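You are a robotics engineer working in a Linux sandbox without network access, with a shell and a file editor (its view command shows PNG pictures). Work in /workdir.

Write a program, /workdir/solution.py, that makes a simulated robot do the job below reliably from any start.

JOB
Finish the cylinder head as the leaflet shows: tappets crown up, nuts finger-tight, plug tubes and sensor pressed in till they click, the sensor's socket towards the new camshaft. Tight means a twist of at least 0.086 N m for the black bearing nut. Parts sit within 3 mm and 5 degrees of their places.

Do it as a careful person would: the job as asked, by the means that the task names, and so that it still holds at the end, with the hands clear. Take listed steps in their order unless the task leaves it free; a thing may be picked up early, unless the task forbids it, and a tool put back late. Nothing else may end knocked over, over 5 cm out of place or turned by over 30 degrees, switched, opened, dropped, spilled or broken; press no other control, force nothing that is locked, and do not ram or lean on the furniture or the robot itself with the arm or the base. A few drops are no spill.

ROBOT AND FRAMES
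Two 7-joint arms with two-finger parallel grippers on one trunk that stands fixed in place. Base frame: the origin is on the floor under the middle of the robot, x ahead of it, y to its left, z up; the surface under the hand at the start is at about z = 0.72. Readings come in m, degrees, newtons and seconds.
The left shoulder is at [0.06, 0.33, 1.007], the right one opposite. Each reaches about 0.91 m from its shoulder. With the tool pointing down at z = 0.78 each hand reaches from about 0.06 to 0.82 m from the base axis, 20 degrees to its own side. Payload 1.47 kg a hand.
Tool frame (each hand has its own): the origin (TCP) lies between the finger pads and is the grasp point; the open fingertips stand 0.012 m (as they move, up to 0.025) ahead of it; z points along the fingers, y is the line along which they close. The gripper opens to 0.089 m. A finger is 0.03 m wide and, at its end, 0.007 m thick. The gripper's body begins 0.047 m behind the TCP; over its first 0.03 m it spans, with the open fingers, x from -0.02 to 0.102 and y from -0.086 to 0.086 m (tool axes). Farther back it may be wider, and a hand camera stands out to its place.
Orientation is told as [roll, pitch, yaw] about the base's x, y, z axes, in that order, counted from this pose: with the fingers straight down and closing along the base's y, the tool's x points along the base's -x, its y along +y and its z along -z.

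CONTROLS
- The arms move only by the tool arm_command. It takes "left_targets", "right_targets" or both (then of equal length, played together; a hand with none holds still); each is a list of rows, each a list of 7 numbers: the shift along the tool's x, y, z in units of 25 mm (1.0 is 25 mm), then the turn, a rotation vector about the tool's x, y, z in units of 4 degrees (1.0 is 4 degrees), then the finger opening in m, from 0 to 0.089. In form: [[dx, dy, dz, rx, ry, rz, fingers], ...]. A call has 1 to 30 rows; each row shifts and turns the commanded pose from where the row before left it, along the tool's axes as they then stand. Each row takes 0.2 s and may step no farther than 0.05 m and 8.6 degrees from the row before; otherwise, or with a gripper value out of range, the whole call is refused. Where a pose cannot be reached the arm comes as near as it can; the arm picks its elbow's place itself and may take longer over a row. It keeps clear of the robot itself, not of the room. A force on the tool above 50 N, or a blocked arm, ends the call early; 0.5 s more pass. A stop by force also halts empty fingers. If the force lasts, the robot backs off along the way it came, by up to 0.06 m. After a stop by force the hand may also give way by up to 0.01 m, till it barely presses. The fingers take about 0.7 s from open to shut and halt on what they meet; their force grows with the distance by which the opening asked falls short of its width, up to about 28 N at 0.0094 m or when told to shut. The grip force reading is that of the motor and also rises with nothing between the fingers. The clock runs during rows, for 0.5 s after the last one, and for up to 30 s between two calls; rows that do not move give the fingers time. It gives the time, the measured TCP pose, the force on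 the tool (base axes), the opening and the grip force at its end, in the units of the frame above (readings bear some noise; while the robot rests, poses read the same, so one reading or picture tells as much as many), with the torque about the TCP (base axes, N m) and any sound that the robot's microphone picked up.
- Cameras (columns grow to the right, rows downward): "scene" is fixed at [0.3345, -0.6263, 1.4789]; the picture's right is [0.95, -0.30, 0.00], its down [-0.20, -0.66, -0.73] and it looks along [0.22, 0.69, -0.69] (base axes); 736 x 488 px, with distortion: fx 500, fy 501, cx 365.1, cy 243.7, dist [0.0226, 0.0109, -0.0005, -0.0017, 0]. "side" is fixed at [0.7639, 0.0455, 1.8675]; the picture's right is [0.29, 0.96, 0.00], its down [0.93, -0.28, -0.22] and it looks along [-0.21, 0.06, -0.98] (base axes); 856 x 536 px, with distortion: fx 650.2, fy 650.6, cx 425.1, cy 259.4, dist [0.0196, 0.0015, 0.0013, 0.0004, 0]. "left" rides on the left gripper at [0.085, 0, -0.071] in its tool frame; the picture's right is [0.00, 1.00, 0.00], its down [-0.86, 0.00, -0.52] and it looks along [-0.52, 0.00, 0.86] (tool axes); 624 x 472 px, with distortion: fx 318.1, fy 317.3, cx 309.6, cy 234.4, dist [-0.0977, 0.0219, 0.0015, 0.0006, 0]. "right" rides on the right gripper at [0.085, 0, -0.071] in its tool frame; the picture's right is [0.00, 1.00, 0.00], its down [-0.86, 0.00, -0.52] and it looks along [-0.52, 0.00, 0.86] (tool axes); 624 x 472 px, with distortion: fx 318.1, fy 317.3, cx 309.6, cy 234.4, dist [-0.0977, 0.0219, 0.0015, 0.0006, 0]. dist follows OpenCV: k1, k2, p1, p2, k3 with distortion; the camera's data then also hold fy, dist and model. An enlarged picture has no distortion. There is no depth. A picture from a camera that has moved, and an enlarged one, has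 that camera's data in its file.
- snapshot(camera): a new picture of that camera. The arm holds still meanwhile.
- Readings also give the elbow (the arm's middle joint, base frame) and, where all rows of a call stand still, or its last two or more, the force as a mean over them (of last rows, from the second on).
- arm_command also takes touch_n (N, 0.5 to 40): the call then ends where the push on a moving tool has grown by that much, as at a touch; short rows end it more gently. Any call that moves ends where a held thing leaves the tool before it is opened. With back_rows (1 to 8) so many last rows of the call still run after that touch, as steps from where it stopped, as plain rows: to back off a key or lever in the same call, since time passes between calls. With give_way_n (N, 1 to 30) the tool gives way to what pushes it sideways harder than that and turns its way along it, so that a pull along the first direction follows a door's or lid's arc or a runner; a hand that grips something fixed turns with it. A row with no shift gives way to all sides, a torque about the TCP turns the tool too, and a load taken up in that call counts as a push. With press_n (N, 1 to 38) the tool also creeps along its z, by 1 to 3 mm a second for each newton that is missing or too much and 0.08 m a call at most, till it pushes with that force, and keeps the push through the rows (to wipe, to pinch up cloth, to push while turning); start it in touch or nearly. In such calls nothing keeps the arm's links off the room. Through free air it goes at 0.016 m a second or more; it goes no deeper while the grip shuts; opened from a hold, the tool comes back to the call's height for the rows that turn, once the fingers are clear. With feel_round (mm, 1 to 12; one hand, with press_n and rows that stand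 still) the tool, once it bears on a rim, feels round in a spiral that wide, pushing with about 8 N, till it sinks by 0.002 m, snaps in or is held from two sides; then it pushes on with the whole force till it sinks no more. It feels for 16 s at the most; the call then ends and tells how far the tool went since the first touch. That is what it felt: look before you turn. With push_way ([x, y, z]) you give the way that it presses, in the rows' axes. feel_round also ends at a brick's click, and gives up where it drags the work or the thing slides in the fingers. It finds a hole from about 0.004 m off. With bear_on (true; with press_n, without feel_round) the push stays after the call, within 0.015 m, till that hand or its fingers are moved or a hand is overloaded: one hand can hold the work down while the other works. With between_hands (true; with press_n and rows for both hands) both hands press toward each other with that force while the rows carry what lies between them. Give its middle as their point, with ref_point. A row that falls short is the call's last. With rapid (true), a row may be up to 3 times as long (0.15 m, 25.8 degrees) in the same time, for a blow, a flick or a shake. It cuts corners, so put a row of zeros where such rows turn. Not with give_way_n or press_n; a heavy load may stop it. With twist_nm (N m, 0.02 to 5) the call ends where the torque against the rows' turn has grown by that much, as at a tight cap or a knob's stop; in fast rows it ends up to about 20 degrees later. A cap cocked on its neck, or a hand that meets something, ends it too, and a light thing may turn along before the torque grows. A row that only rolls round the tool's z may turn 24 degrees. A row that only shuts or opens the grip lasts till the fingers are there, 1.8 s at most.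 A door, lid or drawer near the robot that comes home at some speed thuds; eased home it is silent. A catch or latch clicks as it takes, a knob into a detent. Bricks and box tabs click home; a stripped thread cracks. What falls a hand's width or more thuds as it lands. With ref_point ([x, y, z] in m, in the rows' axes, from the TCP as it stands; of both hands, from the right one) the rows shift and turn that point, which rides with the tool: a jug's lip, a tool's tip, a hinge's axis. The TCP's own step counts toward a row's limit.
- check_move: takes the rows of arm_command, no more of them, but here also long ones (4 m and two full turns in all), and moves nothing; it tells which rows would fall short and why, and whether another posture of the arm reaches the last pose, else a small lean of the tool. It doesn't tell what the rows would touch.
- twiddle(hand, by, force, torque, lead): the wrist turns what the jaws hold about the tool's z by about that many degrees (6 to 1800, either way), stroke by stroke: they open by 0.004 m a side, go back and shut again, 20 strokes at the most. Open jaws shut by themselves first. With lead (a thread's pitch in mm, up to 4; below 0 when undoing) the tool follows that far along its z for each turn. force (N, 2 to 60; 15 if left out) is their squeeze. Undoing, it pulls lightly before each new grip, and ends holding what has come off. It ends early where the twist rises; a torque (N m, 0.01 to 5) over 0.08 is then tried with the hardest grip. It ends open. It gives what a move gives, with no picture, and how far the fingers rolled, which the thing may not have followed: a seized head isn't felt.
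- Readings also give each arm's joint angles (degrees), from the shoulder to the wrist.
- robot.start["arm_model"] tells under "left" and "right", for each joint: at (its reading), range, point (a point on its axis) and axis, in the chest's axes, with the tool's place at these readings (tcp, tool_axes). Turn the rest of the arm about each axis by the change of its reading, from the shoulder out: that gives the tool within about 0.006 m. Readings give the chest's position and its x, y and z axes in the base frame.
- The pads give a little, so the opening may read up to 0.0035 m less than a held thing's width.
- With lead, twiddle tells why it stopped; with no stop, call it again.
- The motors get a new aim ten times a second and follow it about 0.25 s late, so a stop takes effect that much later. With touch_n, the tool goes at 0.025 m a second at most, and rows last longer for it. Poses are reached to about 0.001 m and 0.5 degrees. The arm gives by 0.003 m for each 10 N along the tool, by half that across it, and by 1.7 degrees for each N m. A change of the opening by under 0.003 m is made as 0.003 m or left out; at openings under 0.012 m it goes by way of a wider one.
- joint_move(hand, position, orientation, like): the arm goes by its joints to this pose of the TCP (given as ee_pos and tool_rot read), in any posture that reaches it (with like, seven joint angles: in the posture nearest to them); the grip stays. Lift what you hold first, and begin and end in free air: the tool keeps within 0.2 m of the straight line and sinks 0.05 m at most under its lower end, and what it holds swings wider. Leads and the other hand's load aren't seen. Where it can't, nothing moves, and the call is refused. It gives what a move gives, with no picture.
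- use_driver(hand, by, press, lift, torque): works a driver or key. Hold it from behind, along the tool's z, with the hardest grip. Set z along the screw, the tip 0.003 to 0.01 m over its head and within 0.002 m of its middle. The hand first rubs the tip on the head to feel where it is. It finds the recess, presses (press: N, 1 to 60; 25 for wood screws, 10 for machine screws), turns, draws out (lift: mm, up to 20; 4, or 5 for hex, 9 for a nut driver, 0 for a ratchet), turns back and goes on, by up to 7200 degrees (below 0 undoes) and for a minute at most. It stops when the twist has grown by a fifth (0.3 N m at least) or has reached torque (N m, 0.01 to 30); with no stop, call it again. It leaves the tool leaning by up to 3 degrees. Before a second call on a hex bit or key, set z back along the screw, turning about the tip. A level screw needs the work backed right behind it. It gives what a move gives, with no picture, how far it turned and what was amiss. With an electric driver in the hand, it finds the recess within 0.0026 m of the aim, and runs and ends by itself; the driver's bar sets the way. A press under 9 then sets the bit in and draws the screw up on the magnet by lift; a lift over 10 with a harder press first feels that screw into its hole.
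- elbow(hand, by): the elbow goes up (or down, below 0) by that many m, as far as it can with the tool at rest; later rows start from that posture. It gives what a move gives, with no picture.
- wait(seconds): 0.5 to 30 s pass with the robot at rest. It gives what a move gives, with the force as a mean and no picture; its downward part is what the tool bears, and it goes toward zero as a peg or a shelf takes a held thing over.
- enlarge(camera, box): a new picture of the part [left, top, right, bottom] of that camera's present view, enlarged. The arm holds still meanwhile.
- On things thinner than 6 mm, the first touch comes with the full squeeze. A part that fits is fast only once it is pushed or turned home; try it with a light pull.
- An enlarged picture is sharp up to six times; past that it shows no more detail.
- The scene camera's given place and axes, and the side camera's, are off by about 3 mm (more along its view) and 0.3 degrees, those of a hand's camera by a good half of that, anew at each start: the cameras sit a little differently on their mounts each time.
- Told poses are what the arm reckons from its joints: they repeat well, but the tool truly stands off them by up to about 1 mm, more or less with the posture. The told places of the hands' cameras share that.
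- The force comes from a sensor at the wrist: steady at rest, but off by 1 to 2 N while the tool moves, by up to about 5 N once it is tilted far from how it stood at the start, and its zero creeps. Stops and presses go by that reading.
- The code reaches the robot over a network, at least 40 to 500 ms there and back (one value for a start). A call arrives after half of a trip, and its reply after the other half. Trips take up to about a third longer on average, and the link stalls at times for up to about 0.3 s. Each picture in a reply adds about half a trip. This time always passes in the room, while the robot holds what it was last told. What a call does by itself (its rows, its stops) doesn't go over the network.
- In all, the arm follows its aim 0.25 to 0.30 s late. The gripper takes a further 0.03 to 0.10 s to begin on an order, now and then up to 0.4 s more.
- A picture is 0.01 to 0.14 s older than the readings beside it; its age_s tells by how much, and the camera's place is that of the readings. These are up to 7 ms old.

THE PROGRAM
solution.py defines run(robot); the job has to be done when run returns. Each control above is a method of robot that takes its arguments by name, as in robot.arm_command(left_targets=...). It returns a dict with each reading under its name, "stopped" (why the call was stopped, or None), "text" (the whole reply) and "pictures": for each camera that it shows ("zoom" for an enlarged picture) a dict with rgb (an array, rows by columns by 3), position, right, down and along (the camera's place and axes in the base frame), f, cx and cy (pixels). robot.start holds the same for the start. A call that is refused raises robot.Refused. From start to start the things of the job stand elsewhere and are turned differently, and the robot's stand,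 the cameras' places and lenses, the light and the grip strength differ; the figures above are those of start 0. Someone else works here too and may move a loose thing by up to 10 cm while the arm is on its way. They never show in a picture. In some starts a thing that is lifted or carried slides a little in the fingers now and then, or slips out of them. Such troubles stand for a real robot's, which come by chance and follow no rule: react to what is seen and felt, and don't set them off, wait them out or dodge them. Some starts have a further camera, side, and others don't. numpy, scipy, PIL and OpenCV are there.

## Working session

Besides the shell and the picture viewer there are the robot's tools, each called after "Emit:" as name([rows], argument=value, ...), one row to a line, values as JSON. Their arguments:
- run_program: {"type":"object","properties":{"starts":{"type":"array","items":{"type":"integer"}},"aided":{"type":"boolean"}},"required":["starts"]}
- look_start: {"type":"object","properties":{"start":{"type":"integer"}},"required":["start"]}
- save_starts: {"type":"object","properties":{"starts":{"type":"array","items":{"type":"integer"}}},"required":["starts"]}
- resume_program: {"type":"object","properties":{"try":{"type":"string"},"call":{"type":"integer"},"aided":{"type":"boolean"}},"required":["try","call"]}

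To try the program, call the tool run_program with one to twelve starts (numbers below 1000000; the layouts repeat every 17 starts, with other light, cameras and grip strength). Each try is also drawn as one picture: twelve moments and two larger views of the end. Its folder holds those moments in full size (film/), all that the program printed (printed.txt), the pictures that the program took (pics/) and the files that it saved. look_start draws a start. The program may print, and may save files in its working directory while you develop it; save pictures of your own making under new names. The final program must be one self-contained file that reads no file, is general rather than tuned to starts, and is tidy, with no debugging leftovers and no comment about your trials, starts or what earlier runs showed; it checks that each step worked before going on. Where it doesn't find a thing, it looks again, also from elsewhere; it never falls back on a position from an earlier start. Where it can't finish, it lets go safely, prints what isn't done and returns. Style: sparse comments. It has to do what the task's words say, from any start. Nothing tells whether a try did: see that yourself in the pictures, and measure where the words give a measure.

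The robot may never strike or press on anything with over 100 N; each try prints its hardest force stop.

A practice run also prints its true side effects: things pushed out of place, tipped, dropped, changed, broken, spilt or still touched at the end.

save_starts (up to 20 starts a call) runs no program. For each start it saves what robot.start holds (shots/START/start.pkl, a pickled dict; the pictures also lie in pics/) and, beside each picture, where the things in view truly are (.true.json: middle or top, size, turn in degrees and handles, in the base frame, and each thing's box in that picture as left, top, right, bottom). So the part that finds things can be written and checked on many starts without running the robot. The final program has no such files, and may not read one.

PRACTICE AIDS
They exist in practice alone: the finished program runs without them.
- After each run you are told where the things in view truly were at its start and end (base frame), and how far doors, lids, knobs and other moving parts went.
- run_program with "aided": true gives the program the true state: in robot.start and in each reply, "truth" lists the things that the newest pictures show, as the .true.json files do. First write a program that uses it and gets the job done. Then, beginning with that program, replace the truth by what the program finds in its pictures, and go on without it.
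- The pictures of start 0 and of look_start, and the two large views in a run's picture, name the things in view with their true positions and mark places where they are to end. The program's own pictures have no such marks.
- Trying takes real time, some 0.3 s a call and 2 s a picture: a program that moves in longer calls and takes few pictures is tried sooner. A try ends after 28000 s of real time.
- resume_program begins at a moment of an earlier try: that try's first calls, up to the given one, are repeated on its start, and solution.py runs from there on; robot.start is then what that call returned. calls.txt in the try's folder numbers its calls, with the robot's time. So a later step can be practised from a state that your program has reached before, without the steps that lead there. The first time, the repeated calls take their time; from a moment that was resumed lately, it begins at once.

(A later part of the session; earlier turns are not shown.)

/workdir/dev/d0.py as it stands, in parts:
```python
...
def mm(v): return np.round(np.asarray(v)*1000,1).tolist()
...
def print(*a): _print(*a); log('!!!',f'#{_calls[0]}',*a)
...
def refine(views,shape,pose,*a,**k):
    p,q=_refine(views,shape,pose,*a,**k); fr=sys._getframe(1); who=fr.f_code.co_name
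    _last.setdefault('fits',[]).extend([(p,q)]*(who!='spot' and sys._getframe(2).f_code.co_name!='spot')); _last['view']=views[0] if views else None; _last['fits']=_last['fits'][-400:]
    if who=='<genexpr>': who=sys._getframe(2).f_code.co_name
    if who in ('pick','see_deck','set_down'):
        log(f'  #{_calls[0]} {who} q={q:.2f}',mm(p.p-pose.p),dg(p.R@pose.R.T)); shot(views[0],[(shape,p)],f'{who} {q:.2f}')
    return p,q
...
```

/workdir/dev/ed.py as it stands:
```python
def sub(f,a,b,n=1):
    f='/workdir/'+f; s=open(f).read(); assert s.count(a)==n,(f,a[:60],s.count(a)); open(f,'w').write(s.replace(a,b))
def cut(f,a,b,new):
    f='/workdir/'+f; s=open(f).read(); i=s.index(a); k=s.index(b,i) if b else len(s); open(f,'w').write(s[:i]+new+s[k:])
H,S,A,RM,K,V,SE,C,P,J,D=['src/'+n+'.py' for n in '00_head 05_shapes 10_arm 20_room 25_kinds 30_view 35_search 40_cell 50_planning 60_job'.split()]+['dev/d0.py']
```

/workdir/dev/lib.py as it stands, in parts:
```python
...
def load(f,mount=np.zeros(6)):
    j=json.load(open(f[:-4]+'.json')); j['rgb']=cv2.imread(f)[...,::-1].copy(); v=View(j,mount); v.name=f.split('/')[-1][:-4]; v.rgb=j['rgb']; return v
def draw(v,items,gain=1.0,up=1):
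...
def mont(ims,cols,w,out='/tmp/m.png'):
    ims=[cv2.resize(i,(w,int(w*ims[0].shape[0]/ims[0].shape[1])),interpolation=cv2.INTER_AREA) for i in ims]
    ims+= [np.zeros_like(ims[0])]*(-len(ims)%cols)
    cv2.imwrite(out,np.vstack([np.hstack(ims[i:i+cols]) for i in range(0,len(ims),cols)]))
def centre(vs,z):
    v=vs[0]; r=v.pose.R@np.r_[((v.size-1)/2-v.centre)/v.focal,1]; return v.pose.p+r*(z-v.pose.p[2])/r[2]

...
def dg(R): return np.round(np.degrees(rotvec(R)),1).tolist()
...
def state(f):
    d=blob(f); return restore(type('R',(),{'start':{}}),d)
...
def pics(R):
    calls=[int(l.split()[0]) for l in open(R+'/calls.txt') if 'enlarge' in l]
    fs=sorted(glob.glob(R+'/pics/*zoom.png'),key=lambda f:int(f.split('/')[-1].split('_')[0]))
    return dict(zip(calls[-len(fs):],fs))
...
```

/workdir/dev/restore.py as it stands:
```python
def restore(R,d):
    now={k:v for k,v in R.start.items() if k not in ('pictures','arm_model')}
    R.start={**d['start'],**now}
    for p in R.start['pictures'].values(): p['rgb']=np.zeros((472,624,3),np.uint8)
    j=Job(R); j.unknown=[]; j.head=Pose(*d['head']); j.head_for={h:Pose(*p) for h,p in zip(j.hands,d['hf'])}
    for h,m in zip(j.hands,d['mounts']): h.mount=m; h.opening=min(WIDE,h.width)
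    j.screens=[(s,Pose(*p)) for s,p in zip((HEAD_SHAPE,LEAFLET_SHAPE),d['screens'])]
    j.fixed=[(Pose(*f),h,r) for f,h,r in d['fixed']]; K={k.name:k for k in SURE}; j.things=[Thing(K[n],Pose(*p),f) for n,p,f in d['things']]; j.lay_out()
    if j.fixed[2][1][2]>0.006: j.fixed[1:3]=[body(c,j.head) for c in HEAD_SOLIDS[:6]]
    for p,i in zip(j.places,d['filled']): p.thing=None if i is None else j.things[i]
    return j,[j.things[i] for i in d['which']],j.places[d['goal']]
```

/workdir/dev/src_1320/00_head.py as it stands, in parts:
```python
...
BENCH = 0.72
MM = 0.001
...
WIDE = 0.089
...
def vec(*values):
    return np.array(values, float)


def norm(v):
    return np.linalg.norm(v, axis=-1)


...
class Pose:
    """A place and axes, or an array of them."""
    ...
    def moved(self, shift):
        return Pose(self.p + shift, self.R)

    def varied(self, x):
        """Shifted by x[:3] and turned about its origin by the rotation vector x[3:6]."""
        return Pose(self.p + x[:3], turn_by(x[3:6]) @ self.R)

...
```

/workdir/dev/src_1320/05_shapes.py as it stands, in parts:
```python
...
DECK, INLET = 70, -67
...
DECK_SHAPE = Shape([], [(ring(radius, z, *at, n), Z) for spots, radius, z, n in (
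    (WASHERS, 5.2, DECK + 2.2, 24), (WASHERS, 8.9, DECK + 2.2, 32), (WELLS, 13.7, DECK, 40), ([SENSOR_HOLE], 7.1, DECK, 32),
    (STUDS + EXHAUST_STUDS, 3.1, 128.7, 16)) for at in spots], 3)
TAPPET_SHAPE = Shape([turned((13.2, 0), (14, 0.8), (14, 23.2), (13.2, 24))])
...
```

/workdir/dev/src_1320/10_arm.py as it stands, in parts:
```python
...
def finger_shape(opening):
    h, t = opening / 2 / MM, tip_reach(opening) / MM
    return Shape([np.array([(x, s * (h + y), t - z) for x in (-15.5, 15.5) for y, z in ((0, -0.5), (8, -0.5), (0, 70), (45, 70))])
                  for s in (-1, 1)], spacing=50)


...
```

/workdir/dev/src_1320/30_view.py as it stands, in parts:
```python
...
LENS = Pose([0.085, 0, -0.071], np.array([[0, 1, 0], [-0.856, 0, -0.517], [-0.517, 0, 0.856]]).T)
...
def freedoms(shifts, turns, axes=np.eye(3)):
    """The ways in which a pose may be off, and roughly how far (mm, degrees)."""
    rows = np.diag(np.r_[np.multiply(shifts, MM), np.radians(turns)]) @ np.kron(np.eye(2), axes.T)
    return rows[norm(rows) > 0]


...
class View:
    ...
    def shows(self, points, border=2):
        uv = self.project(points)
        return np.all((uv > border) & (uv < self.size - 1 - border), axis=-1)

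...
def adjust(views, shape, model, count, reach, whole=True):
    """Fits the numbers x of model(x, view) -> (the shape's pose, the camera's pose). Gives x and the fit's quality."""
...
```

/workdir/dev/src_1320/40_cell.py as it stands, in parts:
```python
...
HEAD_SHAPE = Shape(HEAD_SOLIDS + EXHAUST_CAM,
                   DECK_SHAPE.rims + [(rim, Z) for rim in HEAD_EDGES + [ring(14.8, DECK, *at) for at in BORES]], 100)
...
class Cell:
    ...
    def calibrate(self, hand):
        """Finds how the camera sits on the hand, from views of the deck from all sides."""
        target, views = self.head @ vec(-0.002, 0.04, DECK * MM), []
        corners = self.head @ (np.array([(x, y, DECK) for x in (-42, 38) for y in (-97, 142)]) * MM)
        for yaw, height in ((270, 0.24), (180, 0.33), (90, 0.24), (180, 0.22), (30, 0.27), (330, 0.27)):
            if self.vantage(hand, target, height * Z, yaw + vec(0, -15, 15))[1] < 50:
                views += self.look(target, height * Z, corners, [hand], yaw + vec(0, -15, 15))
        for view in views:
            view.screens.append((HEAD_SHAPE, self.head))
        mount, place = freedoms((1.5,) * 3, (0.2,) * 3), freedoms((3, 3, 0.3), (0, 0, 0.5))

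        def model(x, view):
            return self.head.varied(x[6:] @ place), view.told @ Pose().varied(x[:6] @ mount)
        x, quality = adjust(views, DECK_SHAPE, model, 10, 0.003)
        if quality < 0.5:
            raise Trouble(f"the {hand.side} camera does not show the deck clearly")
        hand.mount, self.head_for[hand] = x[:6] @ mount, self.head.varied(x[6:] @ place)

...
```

```bash
cd /workdir/dev; grep -n -i "calib\|mount" d0.py | head; head -c 1500 ../runs/038_start81/log.txt; cat > a.py <<'E'
from lib import *
R='../runs/038_start81'; ps=pics(R)
j,th,goal=state(sorted(glob.glob(R+'/state*'))[0])
print(sorted(ps)[:16])
mount, place = freedoms((1.5,) * 3, (0.2,) * 3), freedoms((3, 3, 0.3), (0, 0, 0.5))
for name,ks in (('left',(23,25,28,30,33)),('right',(7,9,11,13,16,18))):
    views=[]
    for k in ks:
        v=load(ps[k]); v.screens=[(finger_shape(WIDE),v.told@LENS.inv),(HEAD_SHAPE,j.head)]; views.append(v)
    print(name,[ (mm(v.told.p), round(v.focal[0])) for v in views])
    for z0 in (-6,-4,-2,0,2,4,6):
        x0=np.zeros(10); x0[2]=z0/1.5
        def model(x, view):
            x=x+x0
            return j.head.varied(x[6:] @ place), view.told @ Pose().varied(x[:6] @ mount)
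        x,q=adjust(views,DECK_SHAPE,model,10,0.003); x=x+x0
        m=x[:6]@mount; p=x[6:]@place
        print(z0,round(q,3),mm(m[:3]),np.degrees(m[3:]),mm(p[:3]))
E
python3 a.py
```

```text
84:wrap(Job,'lay_out',lambda r,b,j:[log(h.side,mm(h.mount[:3]),np.degrees(h.mount[3:]).round(2),mm(j.head_for[h].p)) for h in j.hands])
88:    pickle.dump(dict(start={k:v for k,v in j.robot.start.items() if k not in ('pictures','truth')},head=P(j.head),hf=[P(j.head_for[h]) for h in j.hands],lens={h.side:{k:v for k,v in j.robot.start['pictures'][h.side].items() if k!='rgb'} for h in j.hands},mounts=[h.mount for h in j.hands],fixed=[(P(f),h,r) for f,h,r in j.fixed],
  #60 examine camshaft True [327.8, 180.0, 750.0] moved [-0.5, -1.0, 0.0] z [0.0, 0.0, 1.0] {1.0: 0.38, -0.5: 0.33, -1.0: 0.33, 0.5: 0.33, 0.0: 0.34} 3
  #60 seen {'camshaft': 1, 'sensor': 1, 'block': 1, 'plug tube': 3, 'tappet': 6, 'bearing cap': 3, 'nut': 6}
left [2.5, 1.0, 0.9] [ 0.43 -0.31 -0.04] [514.4, -2.1, 720.0]
right [0.2, -0.2, -1.8] [-0.13 -0.12 -0.  ] [515.5, -2.6, 720.1]
#60 TAPPET 0 right cost 7.4 from [440.5, 226.4, 732.0] grasp [4.0, 0.0, 42.0] [0.0, 180.0, 0.0]  plan 48s T397
  #69 pick q=0.73 [-0.8, 1.1, 0.0] [0.0, 0.0, 2.8]
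  #81 carry (41, 922.0, 802.0, 906.7)
  #90 grip q=0.68 q0=0.68 max=0.68 tool: [-0.2, 0.3, -0.3] [-0.0, 0.1, -0.0] w27.7
  #91 see_deck q=0.71 [0.0, 0.5, -0.1] [0.0, 0.0, -0.0]
  #98 lower [0.3, -0.0, -0.0] [-0.7, -0.6, 0.8] True
  #103 sits q=0.77 [0.3, 0.6, -0.1] [0.8, 0.1, 0.2]
#103 TAPPET 1 left cost 8.0 from [479.0, 307.1, 732.0] grasp [4.0, 0.0, 42.0] [0.0, 180.0, 0.0]  plan 27s T464
  #108 pick q=0.80 [-3.3, 5.4, 0.0] [0.0, 0.0, 4.8]
!!! #108 Trying again: the tappet is not where it was.
  #117 examine tappet False [475.9, 311.4, 732.3] moved [-0.9, 0.7, 0.3] z [0.05, 0.0, 1.0] {-1.0: 0.48, 1.0: 0.46, 0.0: 0.19} 3
  #117 seen []
  #119 seen []
  #144 examine tappet True [445.8, 104.1, 780.3] moved [0.4, 7.8, -21.7] z [0.14, -0.06, 0.99] {1.0: 0.39, 0.0: 0.29, -1.0: 0.62, -0.5: 0.14, 0.5: 0.05} 3
  #150 examine tappet False [446.9, 56.7, 799.9] moved [27.0, 2.4, -4.1] z [-0.19, -0.01, 0.98] {0.0: 0.22, 1.0: 0.4, -1.0: 0.42, -0.5: [5, 7, 9, 11, 13, 16, 18, 23, 25, 28, 30, 33, 36, 38, 41, 45]
left [([514.2, 38.2, 1030.0], 418), ([514.3, 38.3, 1120.1], 772), ([514.7, 38.0, 1029.9], 473), ([513.4, 37.6, 1010.2], 504), ([513.5, 38.3, 1060.1], 513)]
-6 0.797 [2.5, 1.0, 0.7] [ 0.43 -0.31 -0.05] [-0.5, 0.2, 0.3]
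-4 0.797 [2.5, 1.0, 0.8] [ 0.43 -0.31 -0.05] [-0.5, 0.2, 0.2]
-2 0.797 [2.5, 1.0, 0.9] [ 0.43 -0.31 -0.05] [-0.5, 0.2, 0.1]
0 0.797 [2.5, 1.0, 0.9] [ 0.43 -0.31 -0.05] [-0.5, 0.2, 0.0]
2 0.797 [2.5, 1.0, 1.0] [ 0.43 -0.31 -0.05] [-0.5, 0.2, -0.0]
4 0.797 [2.5, 0.9, 1.1] [ 0.43 -0.31 -0.05] [-0.5, 0.2, -0.1]
6 0.797 [2.5, 0.9, 1.2] [ 0.43 -0.31 -0.05] [-0.5, 0.2, -0.2]
right [([515.2, 36.9, 1030.7], 418), ([515.2, 37.3, 1120.0], 776), ([515.4, 36.2, 1030.5], 473), ([515.1, 37.1, 1010.4], 504), ([499.7, 24.4, 1060.5], 619), ([515.5, 37.1, 1060.4], 629)]
-6 0.902 [0.2, -0.1, -2.0] [-0.13 -0.12 -0.01] [0.5, -0.2, 0.3]
-4 0.902 [0.2, -0.2, -1.9] [-0.13 -0.12 -0.01] [0.5, -0.2, 0.3]
-2 0.902 [0.2, -0.2, -1.8] [-0.13 -0.12 -0.01] [0.5, -0.2, 0.2]
0 0.901 [0.2, -0.2, -1.8] [-0.13 -0.12 -0.01] [0.5, -0.2, 0.1]
2 0.901 [0.2, -0.2, -1.7] [-0.12 -0.12 -0.01] [0.5, -0.2, 0.1]
4 0.901 [0.2, -0.2, -1.6] [-0.12 -0.12 -0.01] [0.5, -0.2, -0.0]
6 0.9 [0.2, -0.2, -1.6] [-0.12 -0.12 -0.01] [0.5, -0.2, -0.1]
```

```bash
cd /workdir/dev; cat > a.py <<'E'
from lib import *
R='../runs/038_start81'; ps=pics(R)
j,th,goal=state(sorted(glob.glob(R+'/state*'))[0])
ims=[]
for name,ks in (('left',(23,25,28,30,33)),):
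    h=getattr(j,name)
    for k in ks:
        v=load(ps[k],h.mount); v.screens=[(finger_shape(WIDE),v.told@LENS.inv),(HEAD_SHAPE,j.head)]
        p,q=refine([v],DECK_SHAPE,j.head_for[h],freedoms((3,3,6),(1,1,1)),0.003)
        d=j.head_for[h]
        js=json.load(open(ps[k][:-4]+'.json'))
        print(k,round(q,2),mm(p.p-d.p),dg(p.R@d.R.T),dg(v.told.R), {a:js[a] for a in js if a not in('position','right','down','along')})
        ims.append(draw(v,[(DECK_SHAPE,d)],1.2))
mont(ims,3,620)
print(json.load(open(R+'/pics/000_left.json')))
E
rm -f /tmp/m.png; python3 a.py; grep -n -E "^(2[0-9]|3[0-4]) " ../runs/038_start81/calls.txt | cut -c1-150
```

```text
23 0.96 [-0.5, 0.7, -1.0] [0.4, 0.5, -0.0] [164.5, -21.8, -2.4] {'f': 417.5, 'cx': 318.9, 'cy': 341.5, 'age_s': 0.048}
25 0.97 [-0.2, 0.2, -0.8] [0.3, -0.0, -0.0] [133.3, -102.6, -12.5] {'f': 771.9, 'cx': 272.2, 'cy': 435.2, 'age_s': 0.034}
28 0.93 [0.5, -0.6, 0.8] [-0.5, -0.3, -0.0] [23.1, -175.1, -21.7] {'f': 472.8, 'cx': 290.5, 'cy': 383.8, 'age_s': 0.022}
30 0.91 [0.4, 0.1, 0.1] [0.0, -0.2, 0.1] [104.2, -135.3, -16.8] {'f': 504.1, 'cx': 273.9, 'cy': 394.4, 'age_s': 0.05}
33 0.94 [-0.5, -1.0, 0.7] [-0.8, 0.2, -0.1] [66.7, 160.1, 19.8] {'f': 512.7, 'cx': 351.3, 'cy': 414.9, 'age_s': 0.046}
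{'position': [0.3212, 0.2222, 1.1704], 'right': [-0.004, 1.0, -0.0049], 'down': [0.858, 0.0059, 0.5135], 'along': [0.5135, -0.0022, -0.858], 'f': 318.1, 'cx': 309.6, 'cy': 234.4, 'fy': 317.3, 'dist': [-0.0977, 0.0219, 0.0015, 0.0006, 0], 'model': 'radial', 'age_s': 0.051}
20:20 37.6 s joint_move
21:21 40.1 s joint_move
22:22 42.5 s joint_move
23:23 42.6 s enlarge
24:24 44.9 s joint_move
25:25 45.1 s enlarge
26:26 47.6 s joint_move
27:27 49.8 s joint_move
28:28 49.9 s enlarge
29:29 52.9 s joint_move
30:30 53.1 s enlarge
31:31 55.7 s joint_move
32:32 58.2 s joint_move
33:33 58.4 s enlarge
34:34 60.4 s joint_move
```

View /tmp/m.png

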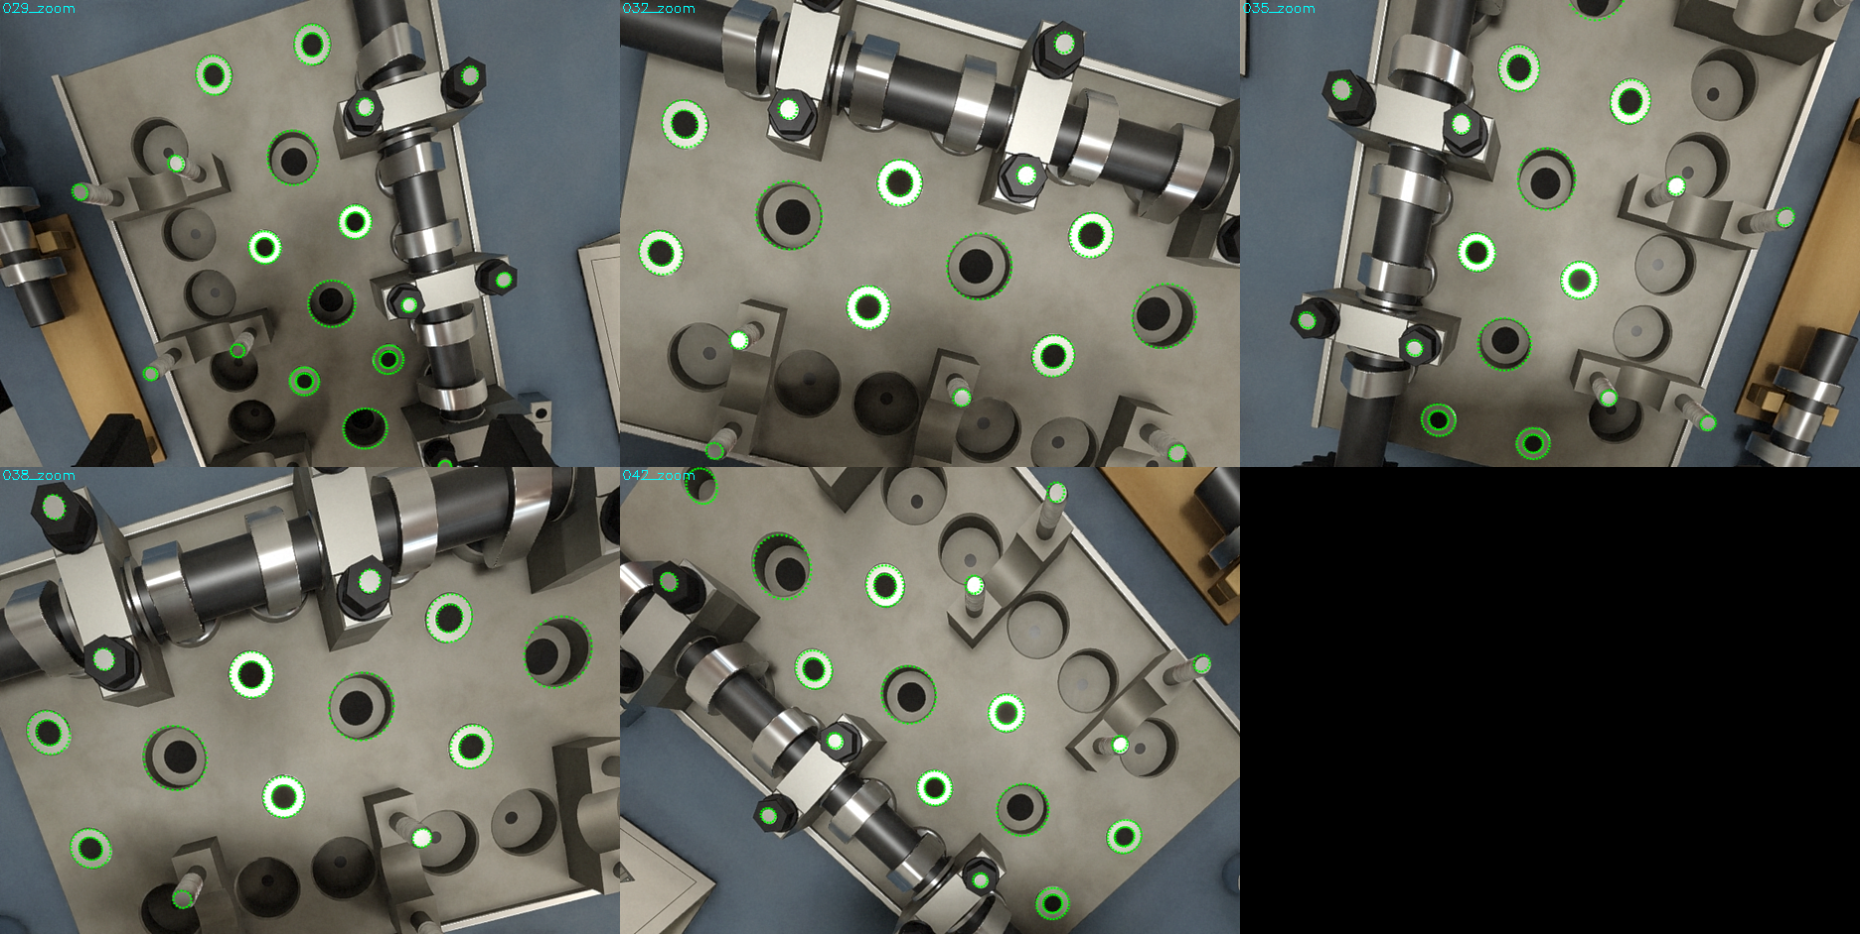

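```bash
cd /workdir/dev; cat > a.py <<'E'
from lib import *
import re
def cal(j,views,sig):
    mount, place, stray = freedoms((1.5,) * 3, (0.2,) * 3), freedoms((3, 3, 0.3), (0, 0, 0.5)), freedoms((sig,)*3,(0,0,0))
    n=len(stray)
    def model(x, view):
        k=10+n*views.index(view)
        return j.head.varied(x[6:10] @ place), view.told @ Pose().varied(x[:6] @ mount+x[k:k+n]@stray)
    x,q=adjust(views,DECK_SHAPE,model,10+n*len(views),0.003)
    m=x[:6]@mount; p=x[6:10]@place
    return m,p,q,x[10:].reshape(len(views),-1)*sig
out={}
for R in sorted(glob.glob('../runs/03[78]_start*')):
    if not os.path.isdir(R): continue
    ps=pics(R); j,th,goal=state(sorted(glob.glob(R+'/state*'))[0])
    tgt=j.head @ vec(-0.002, 0.04, DECK * MM)
    vs=[]
    for k in sorted(ps)[1:14]:
        v=load(ps[k]); v.screens=[(finger_shape(WIDE),v.told@LENS.inv),(HEAD_SHAPE,j.head)]; v.k=k
        if norm(centre([v],tgt[2])-tgt)<0.06 and v.told.p[2]<1.13: vs.append(v)
        else: break
    ks=[v.k for v in vs]
    # right views come first; the left ones follow the longest gap in calls
    g=int(np.argmax(np.diff(ks)[3:7]))+4
    for name,views in (('R',vs[:g]),('L',vs[g:])):
        s=''
        for sig in (0,0.5):
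            m,p,q,e=cal(j,views,sig); out[R,name,sig]=(m,p)
            s+=f' | q{q:.2f} {mm(m[:3])} {np.degrees(m[3:])} {mm(p[:3])}'
        print(R[-2:],name,len(views),s,round(float(norm(e).max()),1),flush=True)
pickle.dump(out,open('/tmp/cal.pkl','wb'))
E
time python3 a.py
```

```text
71 R 6  | q0.90 [-0.1, -2.6, 1.0] [ 0.01  0.1  -0.09] [-0.4, 1.1, 0.1] | q0.91 [0.3, -2.1, 1.1] [ 0.1   0.01 -0.06] [-0.4, 1.1, 0.1] 0.3
71 L 6  | q0.87 [-1.4, 0.2, -1.6] [ 0.16 -0.12  0.  ] [0.4, -1.1, -0.1] | q0.91 [-1.3, 0.0, -1.6] [ 0.13 -0.12 -0.01] [0.4, -1.2, -0.1] 0.4
72 R 6  | q0.90 [-0.0, 0.1, 1.9] [ 0.06  0.1  -0.05] [-0.6, -0.3, -0.3] | q0.92 [0.4, 0.1, 1.5] [ 0.03  0.01 -0.06] [-0.6, -0.4, 0.0] 0.3
72 L 6  | q0.88 [1.5, -0.7, 0.3] [-0.15 -0.02 -0.03] [0.6, 0.4, -0.0] | q0.93 [1.8, -0.7, 0.3] [-0.15 -0.11 -0.02] [0.5, 0.3, 0.0] 0.3
73 R 5  | q0.92 [1.1, 1.3, 0.9] [-0.09 -0.16 -0.04] [-0.4, -0.3, 0.0] | q0.92 [0.9, 1.2, 0.9] [-0.1  -0.11 -0.02] [-0.4, -0.3, 0.0] 0.2
73 L 6  | q0.90 [0.6, 0.8, 2.5] [-0.01 -0.32 -0.03] [0.4, 0.3, 0.1] | q0.92 [0.3, 0.8, 2.4] [-0.02 -0.25 -0.02] [0.4, 0.3, 0.1] 0.3
74 R 5  | q0.90 [1.0, 0.1, -1.1] [-0.   -0.03 -0.03] [0.2, 0.5, -0.1] | q0.92 [0.6, -0.0, -1.2] [-0.03  0.03 -0.  ] [0.2, 0.5, -0.0] 0.3
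74 L 6  | q0.90 [0.7, 1.0, 0.5] [-0.   -0.28  0.03] [-0.2, -0.5, -0.2] | q0.91 [0.4, 0.7, 0.2] [-0.07 -0.2   0.01] [-0.2, -0.5, -0.0] 0.3
75 R 6  | q0.90 [-0.2, -0.2, -2.4] [-0.09  0.07 -0.04] [-0.4, 0.6, -0.1] | q0.92 [0.2, -0.2, -2.4] [-0.1  -0.03 -0.01] [-0.5, 0.6, -0.1] 0.3
75 L 6  | q0.93 [0.0, 0.6, 1.2] [0.05 0.12 0.03] [0.4, -0.6, 0.0] | q0.94 [0.4, 0.4, 1.2] [-0.01  0.02  0.02] [0.4, -0.6, 0.0] 0.3
76 R 5  | q0.88 [2.4, 0.4, 0.7] [-0.02 -0.16  0.  ] [-0.5, -1.5, 0.2] | q0.92 [2.1, 0.3, 0.9] [-0.03 -0.11 -0.01] [-0.5, -1.4, 0.0] 0.5
76 L 5  | q0.89 [0.2, -2.1, 0.2] [ 0.01 -0.08  0.01] [0.5, 1.5, 0.0] | q0.93 [0.6, -1.9, 0.3] [ 0.03 -0.15 -0.  ] [0.5, 1.5, 0.0] 0.5
77 R 6  | q0.86 [1.4, -0.7, 0.7] [ 0.01 -0.3   0.05] [-0.4, -0.5, -0.2] | q0.91 [0.7, -1.0, 0.4] [-0.08 -0.15  0.07] [-0.4, -0.6, 0.0] 0.5
77 L 6  | q0.88 [1.3, -0.8, 1.4] [-0.01  0.04  0.  ] [0.4, 0.5, 0.1] | q0.93 [1.3, -0.4, 1.6] [0.09 0.04 0.02] [0.4, 0.6, 0.1] 0.3
78 R 6  | q0.81 [-2.9, -1.1, -1.0] [-0.3   0.05 -0.16] [0.4, 0.2, -0.2] | q0.89 [-1.9, 0.0, -0.9] [-0.06 -0.2  -0.  ] [0.3, 0.2, -0.1] 0.6
78 L 6  | q0.91 [-2.1, -0.9, 0.5] [-0.1  -0.32 -0.07] [-0.5, -0.2, 0.2] | q0.93 [-2.0, -0.7, 0.7] [-0.06 -0.32 -0.08] [-0.4, -0.2, 0.0] 0.2
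79 R 6  | q0.86 [2.1, -0.6, 0.0] [ 0.06 -0.43 -0.02] [-0.1, -0.7, -0.2] | q0.90 [1.7, -0.8, -0.2] [-0.02 -0.35  0.02] [-0.1, -0.7, -0.0] 0.3
79 L 5  | q0.89 [2.3, 0.7, -1.9] [-0.06  0.06  0.01] [0.1, 0.7, -0.1] | q0.90 [2.5, 0.2, -1.9] [-0.18 -0.    0.  ] [0.1, 0.7, -0.1] 0.3
80 R 6  | q0.91 [-0.0, -1.2, 0.8] [-0.1  -0.03  0.01] [-1.1, 0.2, -0.0] | q0.92 [0.2, -0.9, 0.8] [-0.05 -0.09  0.05] [-1.1, 0.2, 0.0] 0.2
80 L 6  | q0.88 [0.3, -1.4, -1.5] [-0.13 -0.31 -0.08] [1.1, -0.2, -0.1] | q0.92 [-0.6, -1.3, -1.5] [-0.12 -0.13 -0.02] [1.1, -0.2, -0.0] 0.5
81 R 6  | q0.90 [0.2, -0.2, -1.8] [-0.13 -0.12 -0.01] [0.5, -0.2, 0.1] | q0.93 [-0.2, -0.1, -1.5] [-0.1  -0.03  0.02] [0.5, -0.2, -0.1] 0.2
81 L 5  | q0.80 [2.5, 1.0, 0.9] [ 0.43 -0.31 -0.05] [-0.5, 0.2, 0.0] | q0.90 [1.2, -0.8, 0.4] [ 0.02 -0.04  0.01] [-0.5, 0.2, 0.0] 0.9
82 R 6  | q0.91 [1.9, -1.9, 0.2] [-0.03 -0.08  0.02] [-1.3, -0.7, -0.2] | q0.93 [1.4, -1.9, -0.1] [-0.06  0.03  0.03] [-1.2, -0.7, 0.0] 0.2
82 L 5  | q0.91 [-0.4, -0.4, -0.4] [-0.22  0.12  0.01] [1.3, 0.7, -0.0] | q0.93 [-0.3, -0.6, -0.4] [-0.29  0.08  0.03] [1.2, 0.7, -0.0] 0.2
real	0m27.190s
user	0m26.644s
sys	0m0.347s
```

```bash
cd /workdir/dev; cat > e_.py <<'E'
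from ed import *
cut(C,'        mount, place = freedoms((1.5,)','        if quality < 0.5:','''        mount, place = freedoms((1.5,) * 3, (0.2,) * 3), freedoms((3, 3, 0.3), (0, 0, 0.5))
        stray = freedoms((0.5,) * 3, (0,) * 3)  # the arm's own error differs from posture to posture

        def model(x, view):
            offset = x[:6] @ mount + x[10:].reshape(-1, 3)[views.index(view)] @ stray
            return self.head.varied(x[6:10] @ place), view.told @ Pose().varied(offset)
        x, quality = adjust(views, DECK_SHAPE, model, 10 + 3 * len(views), 0.003)
''')
sub(C,'self.head.varied(x[6:] @ place)','self.head.varied(x[6:10] @ place)')
E
python3 e_.py; cat > a.py <<'E'
from lib import *
R='../runs/038_start81'; ps=pics(R)
j,th,goal=state(sorted(glob.glob(R+'/state*'))[0])
out=pickle.load(open('/tmp/cal.pkl','rb'))
T=[(.546,.366),(.477,.311),(.631,.446),(.56,.439),(.44,.228),(.397,.451)]
for sig in (0,0.5):
  m=out[R,'L',sig][0]
  for ks,ts in (([108,110,112,114,117],[1]),([273,275,277,279,282],[5]),([36,38],range(6))):
   s=''
   for k in ks:
    v=load(ps[k],m)
    for t in ts:
     p0=Pose([*T[t],BENCH])
     if not v.shows(p0.p,20): continue
     p,q=max((refine([v],TAPPET_SHAPE,p0.moved([a,b,0])) for a in(-.003,0,.003) for b in (-.003,0,.003)),key=lambda f:f[1])
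     s+=f' {mm((p.p-p0.p)[:2])}q{q:.2f}'
   print(sig,s)
E
python3 a.py; cd ..; cat src/50_planning.py
```

```text
0  [-1.3, 1.5]q0.80 [-0.3, -0.3]q0.82 [-0.5, 0.5]q0.83 [-1.4, 0.7]q0.76 [1.3, -1.1]q0.70
0  [-1.0, 0.8]q0.77 [0.7, -0.7]q0.86 [0.1, -0.4]q0.85 [-1.0, 0.4]q0.74 [2.7, -1.4]q0.70
0  [2.7, -4.0]q0.73 [2.0, -3.9]q0.77 [3.0, -3.0]q0.74 [2.6, -3.0]q0.76 [2.1, -5.5]q0.76 [1.7, -4.0]q0.77 [1.4, -1.6]q0.74 [1.5, -0.7]q0.78 [1.6, -0.8]q0.74
0.5  [-0.9, 0.9]q0.83 [-0.2, -0.2]q0.81 [-0.1, 0.4]q0.83 [-1.3, 0.3]q0.77 [1.5, -0.7]q0.72
0.5  [-0.5, 0.5]q0.78 [0.8, -0.7]q0.85 [0.5, -0.4]q0.85 [-0.9, 0.0]q0.76 [2.5, -1.0]q0.71
0.5  [1.9, -2.2]q0.72 [1.2, -2.0]q0.77 [2.2, -1.2]q0.75 [1.8, -1.2]q0.76 [1.3, -3.3]q0.75 [1.0, -2.1]q0.77 [-0.7, -2.3]q0.76 [-0.3, -1.4]q0.77 [-0.3, -1.4]q0.75


# ---------------------------------------------------------------- choosing grasps

class Place:
    """Where a part is to be put; entry is how far it goes in there, drop how far above it may be let go."""

    def __init__(self, kind, pose, entry=0.0, drop=0.0, path=None):
        self.kind, self.pose, self.entry, self.drop, self.path, self.thing = kind, pose, entry, drop, path, None
        self.in_block = kind is SENSOR and not entry and pose.R[2, 2] > 0.999
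        self.hover = max(entry + 0.02, BENCH + 0.145 - pose.p[2]) if entry else 0.04

    def holds(self, pose, proud=0.0):
        axes = [1] if self.kind is CAMSHAFT else [2] if self.kind.period < 180 else [0, 2]
        off = pose.p - self.pose.p
        return norm(off - np.clip(off[2], 0, proud) * Z) < 0.003 and norm((pose.R - self.pose.R).T[axes]).max() < np.radians(4.5)


class Choice:
    """For each of the grasps of a thing: what it costs the hand at this pose, and the room that it leaves."""

    def __init__(self, cell, hand, thing, pose, ways, fitting=False, askew=False, drop=0.0):
        kind, bodies = thing.kind, cell.obstacles([thing], floor=False) + cell.parked_arm(cell.other(hand))
        turns = kind.seatings if fitting else Pose()[None] if askew else kind.alike
        tools = (pose @ turns)[:, None] @ ways.poses[None]
        if drop and pose.R[2, 2] > 0.99:  # a part that is let go a little tilted falls upright
            down, middle = tools.R[..., 2], Pose(pose @ kind.middle)
            ease = np.clip(np.degrees(np.arccos(np.clip(-down[..., 2], -1, 1))) - 35, 0, 2000 * drop)
            tools = middle @ Pose(R=rot(unit(np.cross(Z, down + 1e-9)), ease)) @ middle.inv @ tools
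        lean, cant = np.degrees(np.arccos(np.clip(-tools.R[..., 2, 2], -1, 1))), np.degrees(np.abs(tools.R[..., 2, 1]))
        costs = np.where((lean < (23 if fitting else 63)) & (cant < 23), (0.3 if fitting else 0.04) * lean + 0.2 * cant, np.inf)
        if fitting:
            costs += 4 * np.abs((cell.head.inv @ (tools.p + 0.085 * tools.R[..., 0]))[..., 1] - 0.04)
            costs += (kind is NUT) * 1000 * norm(ways.poses.p[:, :2]) + (kind is CAMSHAFT) * 3 * (turns.R[:, 2:, 2] < 0.9)
        rooms = np.zeros(costs.shape)
        for width in np.unique(ways.widths):
            balls, chosen = hand_balls(width + 0.004, width), np.isfinite(costs) & (ways.widths == width)
            heights = tools.R[chosen][:, 2] @ balls[:, :3].T - balls[:, 3] + tools.p[chosen][:, 2:] - BENCH
            tips = heights[:, :8].min(1)
            costs[chosen] += np.where((tips < 0.0018) | (heights.min(1) < 0.001), np.inf,
                                      (500 if drop else 300) * np.maximum(0, 0.004 + drop - tips))
            if (chosen := chosen & np.isfinite(costs)).any():
                rooms[chosen] = np.minimum(*[room_at(tools[chosen].moved(up * Z), balls, bodies, 0.008) for up in (0, 0.012)])
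        costs += np.where(rooms < (-0.002 if askew else 0.0007), np.inf, (0.008 - rooms) ** 2 / 0.0035 ** 2)
        chosen = np.isfinite(costs)
        if chosen.any():
            costs[chosen] += self.strain(hand.chain, tools[chosen], bodies)
        if fitting and kind in (SENSOR, NUT, TUBE) and not hand.stands_upright(pose.p):
            costs += np.inf
        if fitting and kind is NUT and (chosen := np.isfinite(costs)).any():
            turned = Pose(pose.p) @ Pose(R=rot(Z, -FIRST_TURN)) @ Pose(-pose.p) @ tools[chosen]
            before, after = [hand.chain.solve(poses)[0][:, 6] for poses in (tools[chosen], turned)]
            costs[chosen] += np.where(np.abs(after - before) < np.pi, self.strain(hand.chain, turned, bodies), np.inf)
        costs += cell.doubt * (cell.dice.random() + cell.dice.random(costs.shape))
        best = costs.argmin(0), np.arange(costs.shape[1])
        self.hand, self.pose, self.ways = hand, pose, ways
        self.costs, self.rooms, self.turns = costs[best], rooms[best], pose.inv @ tools[best] @ ways.poses.inv

    @staticmethod
    def strain(chain, tools, bodies):
        """What it costs the arm to work at these poses; like ones are solved only once."""
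        stretch = np.maximum(0.66, norm(tools.p - 0.3 * tools.R[..., 2] - chain.shoulder))
        keys = np.round(np.c_[tools.p / 0.03, 20 * tools.R.reshape(-1, 9), stretch / 0.003]).astype(int)
        _, first, back = np.unique(keys, axis=0, return_index=True, return_inverse=True)
        q, slack = chain.solve(tools[first])
        slack = np.minimum(slack, chain.solve(tools[first].moved(0.05 * Z), q)[1])
        roll = np.abs(np.degrees(q[:, 6]))
        barred = (slack < 1) | (roll > 167) | (clearance(chain.balls(q), bodies) < 0.02)
        return np.where(barred, np.inf, 0.25 * np.maximum(0, 15 - slack) + 0.02 * np.maximum(0, roll - 100))[back.ravel()]

    def opening(self, k):
        return min(WIDE, self.ways.widths[k] + 2 * np.clip(self.rooms[k] / 2 + 0.002, 0.0025, 0.006))

    def rule_out(self, k):
        poses = self.ways.poses
        self.costs[(angle_between(poses.R, poses.R[k]) < 10) & (norm(poses.p - poses.p[k]) < 0.012)] = np.inf


class Move:
    """One hand takes a thing by one grasp and puts it in a place."""

    def __init__(self, thing, place, begin, end):
        costs = begin.costs + end.costs + begin.ways.costs
        self.thing, self.place, self.begin, self.end, self.k = thing, place, begin, end, costs.argmin()
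        self.hand, self.cost = begin.hand, costs[self.k] + 6 * (place.drop > 0) + 5 * norm(end.pose.p - begin.pose.p)
        self.makeshift = begin.ways is not thing.kind.grasps
        self.drags = place.path is not None

    def prepare(self, cell):
        """Works out the details. False, and the grasp is ruled out, if the arm cannot come and go."""
        k, thing, hand = self.k, self.thing, copy.copy(self.hand)
        self.grasp, self.width = self.begin.ways.poses[k], self.begin.ways.widths[k]
        self.pick_turn, self.place_turn = self.begin.turns[k], self.end.turns[k]
        self.pick_opening, self.place_opening = self.begin.opening(k), self.end.opening(k)
        bodies = cell.obstacles([thing]) + cell.parked_arm(cell.other(self.hand))
        hand.aim, hand.grip = cell.parking(self.hand), self.grasp
        hand.q = hand.chain.solve(hand.aim[None])[0][0]
        for choice, hover in ((self.begin, 0.04), (self.end, self.place.hover)):
            tool = choice.pose @ choice.turns[k] @ self.grasp
            hand.held, hand.opening, hand.width = None, choice.opening(k), self.width
            way = tool.moved(np.linspace(0.015, hover + 0.02, 8)[:, None] * Z)
            q, slack = hand.chain.solve(way)
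            free = slack.min() > -4 and slack[0] > 1 and clearance(hand.balls(way, q), bodies).min() > min(0, choice.rooms[k])
            hand.held = None if self.drags else thing
            if not free or plan_route(hand, tool.moved(hover * Z), bodies) is None:
                choice.rule_out(k)
                return False
        return True


def stopovers(cell, thing):
    """Places on the way, for a change of grip or of hand."""
    kind, bodies = thing.kind, cell.obstacles([thing], floor=False)
    xs, ys = np.meshgrid(np.arange(NEAR_EDGE + 0.06, 0.15, 0.02), np.arange(-0.5, 0.5, 0.02))
    spots = cell.head @ np.c_[xs.ravel(), ys.ravel(), np.zeros(xs.size)] * [1, 1, 0]
    far = np.array([norm((spots - hand.chain.shoulder)[:, :2]) for hand in cell.hands])
    wishes = [far.max(0), np.abs(far.min(0) - 0.45) + 0.3 * norm((spots - thing.middle)[:, :2])]
    places = [Place(kind, Pose(block.pose @ (0.02 * Z), rot(Z, yaw)))
              for block in cell.loose(BLOCK) for yaw in range(0, 360, 45) if kind is SENSOR]
    as_it_lies = [Pose(thing.pose.p * Z, thing.pose.R)] if kind is CAMSHAFT and thing.pose.p[2] < BENCH + 0.023 else []
    for lie in kind.rests + as_it_lies:
        upright = abs(lie.R[2, 2]) > 0.99 and kind is not CAMSHAFT
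        for yaw in range(0, (kind.period or 1) if upright else 360, 45):
            pose = Pose(R=rot(Z, yaw)) @ lie
            poses = pose.moved(spots - (pose @ kind.middle) * [1, 1, 0])
            balls = placed(kind.balls, poses)
            room = clearance(balls, bodies, 0.075)
            room[(cell.head.inv @ balls[..., :3])[..., 0].min(1) < NEAR_EDGE + 0.045] = 0
            for wish in wishes:
                costs = wish - 3 * room + 9 * (room < 0.02) + 2 * np.maximum(0, 0.34 - spots[:, 0])
                for _ in range(1 + upright):
                    k = costs.argmin()
                    places += [Place(kind, poses[k], drop=drop) for drop in sorted({0, kind.drop}) if room[k] >= 0.02]
                    costs[norm(spots - spots[k]) < 0.12] += 4
    return places


class Planner:
    """Finds the next move towards a goal."""

    def __init__(self, cell, goal):
        self.cell, self.goal, self.choices, self.places, self.makeshift = cell, goal, {}, {}, None

    def choice(self, hand, thing, where):
        if (hand, where) not in self.choices:
            drop = getattr(where, "drop", 0)
            self.choices[hand, where] = Choice(self.cell, hand, thing, where.pose.moved(drop * Z), thing.kind.grasps,
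                                               where is self.goal, drop=drop)
        return self.choices[hand, where]

    def stopovers(self, thing):
        return self.places.get(thing) or self.places.setdefault(thing, stopovers(self.cell, thing))

    def links(self, thing, begin, ends):
        """Moves from a thing or a place to the ends, each with the cost of all that is left to do."""
        for hand, (end, ahead) in itertools.product(self.cell.hands, ends.items()):
            if np.isfinite(self.choice(hand, thing, end).costs.min()):
                move = Move(thing, end, self.choice(hand, thing, begin), self.choice(hand, thing, end))
                if np.isfinite(move.cost):
                    yield move.cost + ahead, move

    def can_take(self, thing):
        return any(np.isfinite(self.choice(hand, thing, thing).costs.min()) for hand in self.cell.hands)

    def direct(self, things):
        return [link for thing in things for link in self.links(thing, thing, {self.goal: 0})]

    def by_stopovers(self, things):
        """With as few changes of grip on the bench as can be."""
        for thing in filter(self.can_take, things):
            ahead, places = {self.goal: 0}, self.stopovers(thing)
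            for _ in range(3):
                takes = {place: min((cost for cost, _ in self.links(thing, place, ahead)), default=np.inf)
                         for place in places if not place.drop}
                costs = {place: cost for taken, cost in takes.items() if np.isfinite(cost)
                         for place in places if np.array_equal(place.pose.p, taken.pose.p)
                         and np.array_equal(place.pose.R, taken.pose.R)}
                ahead = dict(sorted(costs.items(), key=lambda item: item[1])[:60])
                if links := list(self.links(thing, thing, ahead)):
                    return links
        return []

    def by_dragging(self, things):
        """Draws the camshaft lengthwise, or swings it round one end, to where it can be taken up."""
        thing, cell, pose = things[0], self.cell, things[0].pose
        if thing.kind is CAMSHAFT and self.makeshift is None:
            self.makeshift, ways, bodies = [], drag_grasps(pose), cell.obstacles([thing], floor=False)
            balls = np.array([(0, y, 0, 15) for y in range(-130, 141, 15)] + [(0, 161, 0, 22)]) * MM
            tight = min(0, clearance(placed(balls, pose[None]), bodies)[0]) - 0.003
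            begins, steps = [Choice(cell, hand, thing, pose, ways) for hand in cell.hands], np.arange(1, 15)
            for sign, pivot in itertools.product((1, -1), (0, -0.105, 0.161)):
                axis = Pose(pose @ (pivot * Y))
                path = (axis @ Pose(R=rot(Z, 6 * sign * steps)) @ axis.inv @ pose if pivot
                        else pose.moved(0.025 * sign * steps[:, None] * unit(pose.R[:, 1] * [1, 1, 0])))
                unfit = np.where(np.sign(pivot) * (ways.poses.p[:, 1] - 0.023) > 0, np.inf, 0)
                worst = [begin.costs + unfit for begin in begins]
                for n in steps[np.cumprod(clearance(placed(balls, path), bodies) >= tight) > 0]:
                    place = Place(CAMSHAFT, path[n - 1], path=path[:n])
                    for k in [k for k in (0, 1) if np.isfinite(worst[k].min())]:
                        end = Choice(cell, begins[k].hand, thing, place.pose, ways)
                        end.costs = worst[k] = np.maximum(worst[k], end.costs)
                        taking = min((self.choice(hand, thing, place).costs + CAMSHAFT.grasps.costs).min() for hand in cell.hands)
                        self.makeshift.append((2 * taking + 0.25 * n, place, begins[k], end))
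        return self.makeshifts(thing)

    def by_pinching(self, things):
        """Carries a part that no proper grasp fits out into the open."""
        thing, cell = things[0], self.cell
        if self.makeshift is None:
            self.makeshift, ways = [], pinches(thing.kind, thing.pose)
            lowest = (thing.pose @ np.vstack(thing.kind.shape.solids))[:, 2].min()
            shifts = [[*(place.pose @ thing.kind.middle - thing.middle)[:2].round(3), BENCH - lowest]
                      for place in self.stopovers(thing) if not place.in_block]
            places = [Place(thing.kind, thing.pose.moved(shift)) for shift in np.unique(shifts, axis=0) if norm(shift) > 0.04]
            for hand in cell.hands:
                costs = Choice(cell, hand, thing, thing.pose, ways, askew=True).costs + ways.costs
                best = Grasps([ways.rows[k] for k in np.argsort(costs)[:200]])
                begin = Choice(cell, hand, thing, thing.pose, best, askew=True)
                self.makeshift += [(0, place, begin, Choice(cell, hand, thing, place.pose, best, askew=True)) for place in places]
        return self.makeshifts(thing)

    def makeshifts(self, thing):
        moves = [(cost, Move(thing, *move)) for cost, *move in self.makeshift or ()]
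        return [(cost + move.cost, move) for cost, move in moves if np.isfinite(cost + move.cost)]

    def by_making_room(self, things):
        """Puts the nearest other part aside."""
        bodies = [b for thing in things for b in thing.bodies()]
        gaps = {other: clearance(placed(other.kind.balls, other.pose[None]), bodies, 0.065)[0] for other in self.cell.things
                if other.kind.grasps and not other.fitted and (len(things) > 1 or other not in things)}
        for other in sorted(gaps, key=gaps.get):
            if gaps[other] < 0.06 and self.can_take(other):
                aside = {place: 0 for place in self.stopovers(other) if abs(place.pose.R[2, 2] - other.pose.R[2, 2]) < 0.2
                         and norm(place.pose.p - other.pose.p) > 0.05}
                if links := list(self.links(other, other, aside)):
                    return links
        return []


def plan_move(cell, things, goal):
    planner = Planner(cell, goal)
    for way in (planner.direct, planner.by_stopovers, planner.by_dragging, planner.by_making_room, planner.by_pinching):
        for _ in range(25):
            move = min(way(things), key=lambda link: link[0], default=(0, None))[1]
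            if move is None:
                break
            if move.prepare(cell):
                return move
    return None
```

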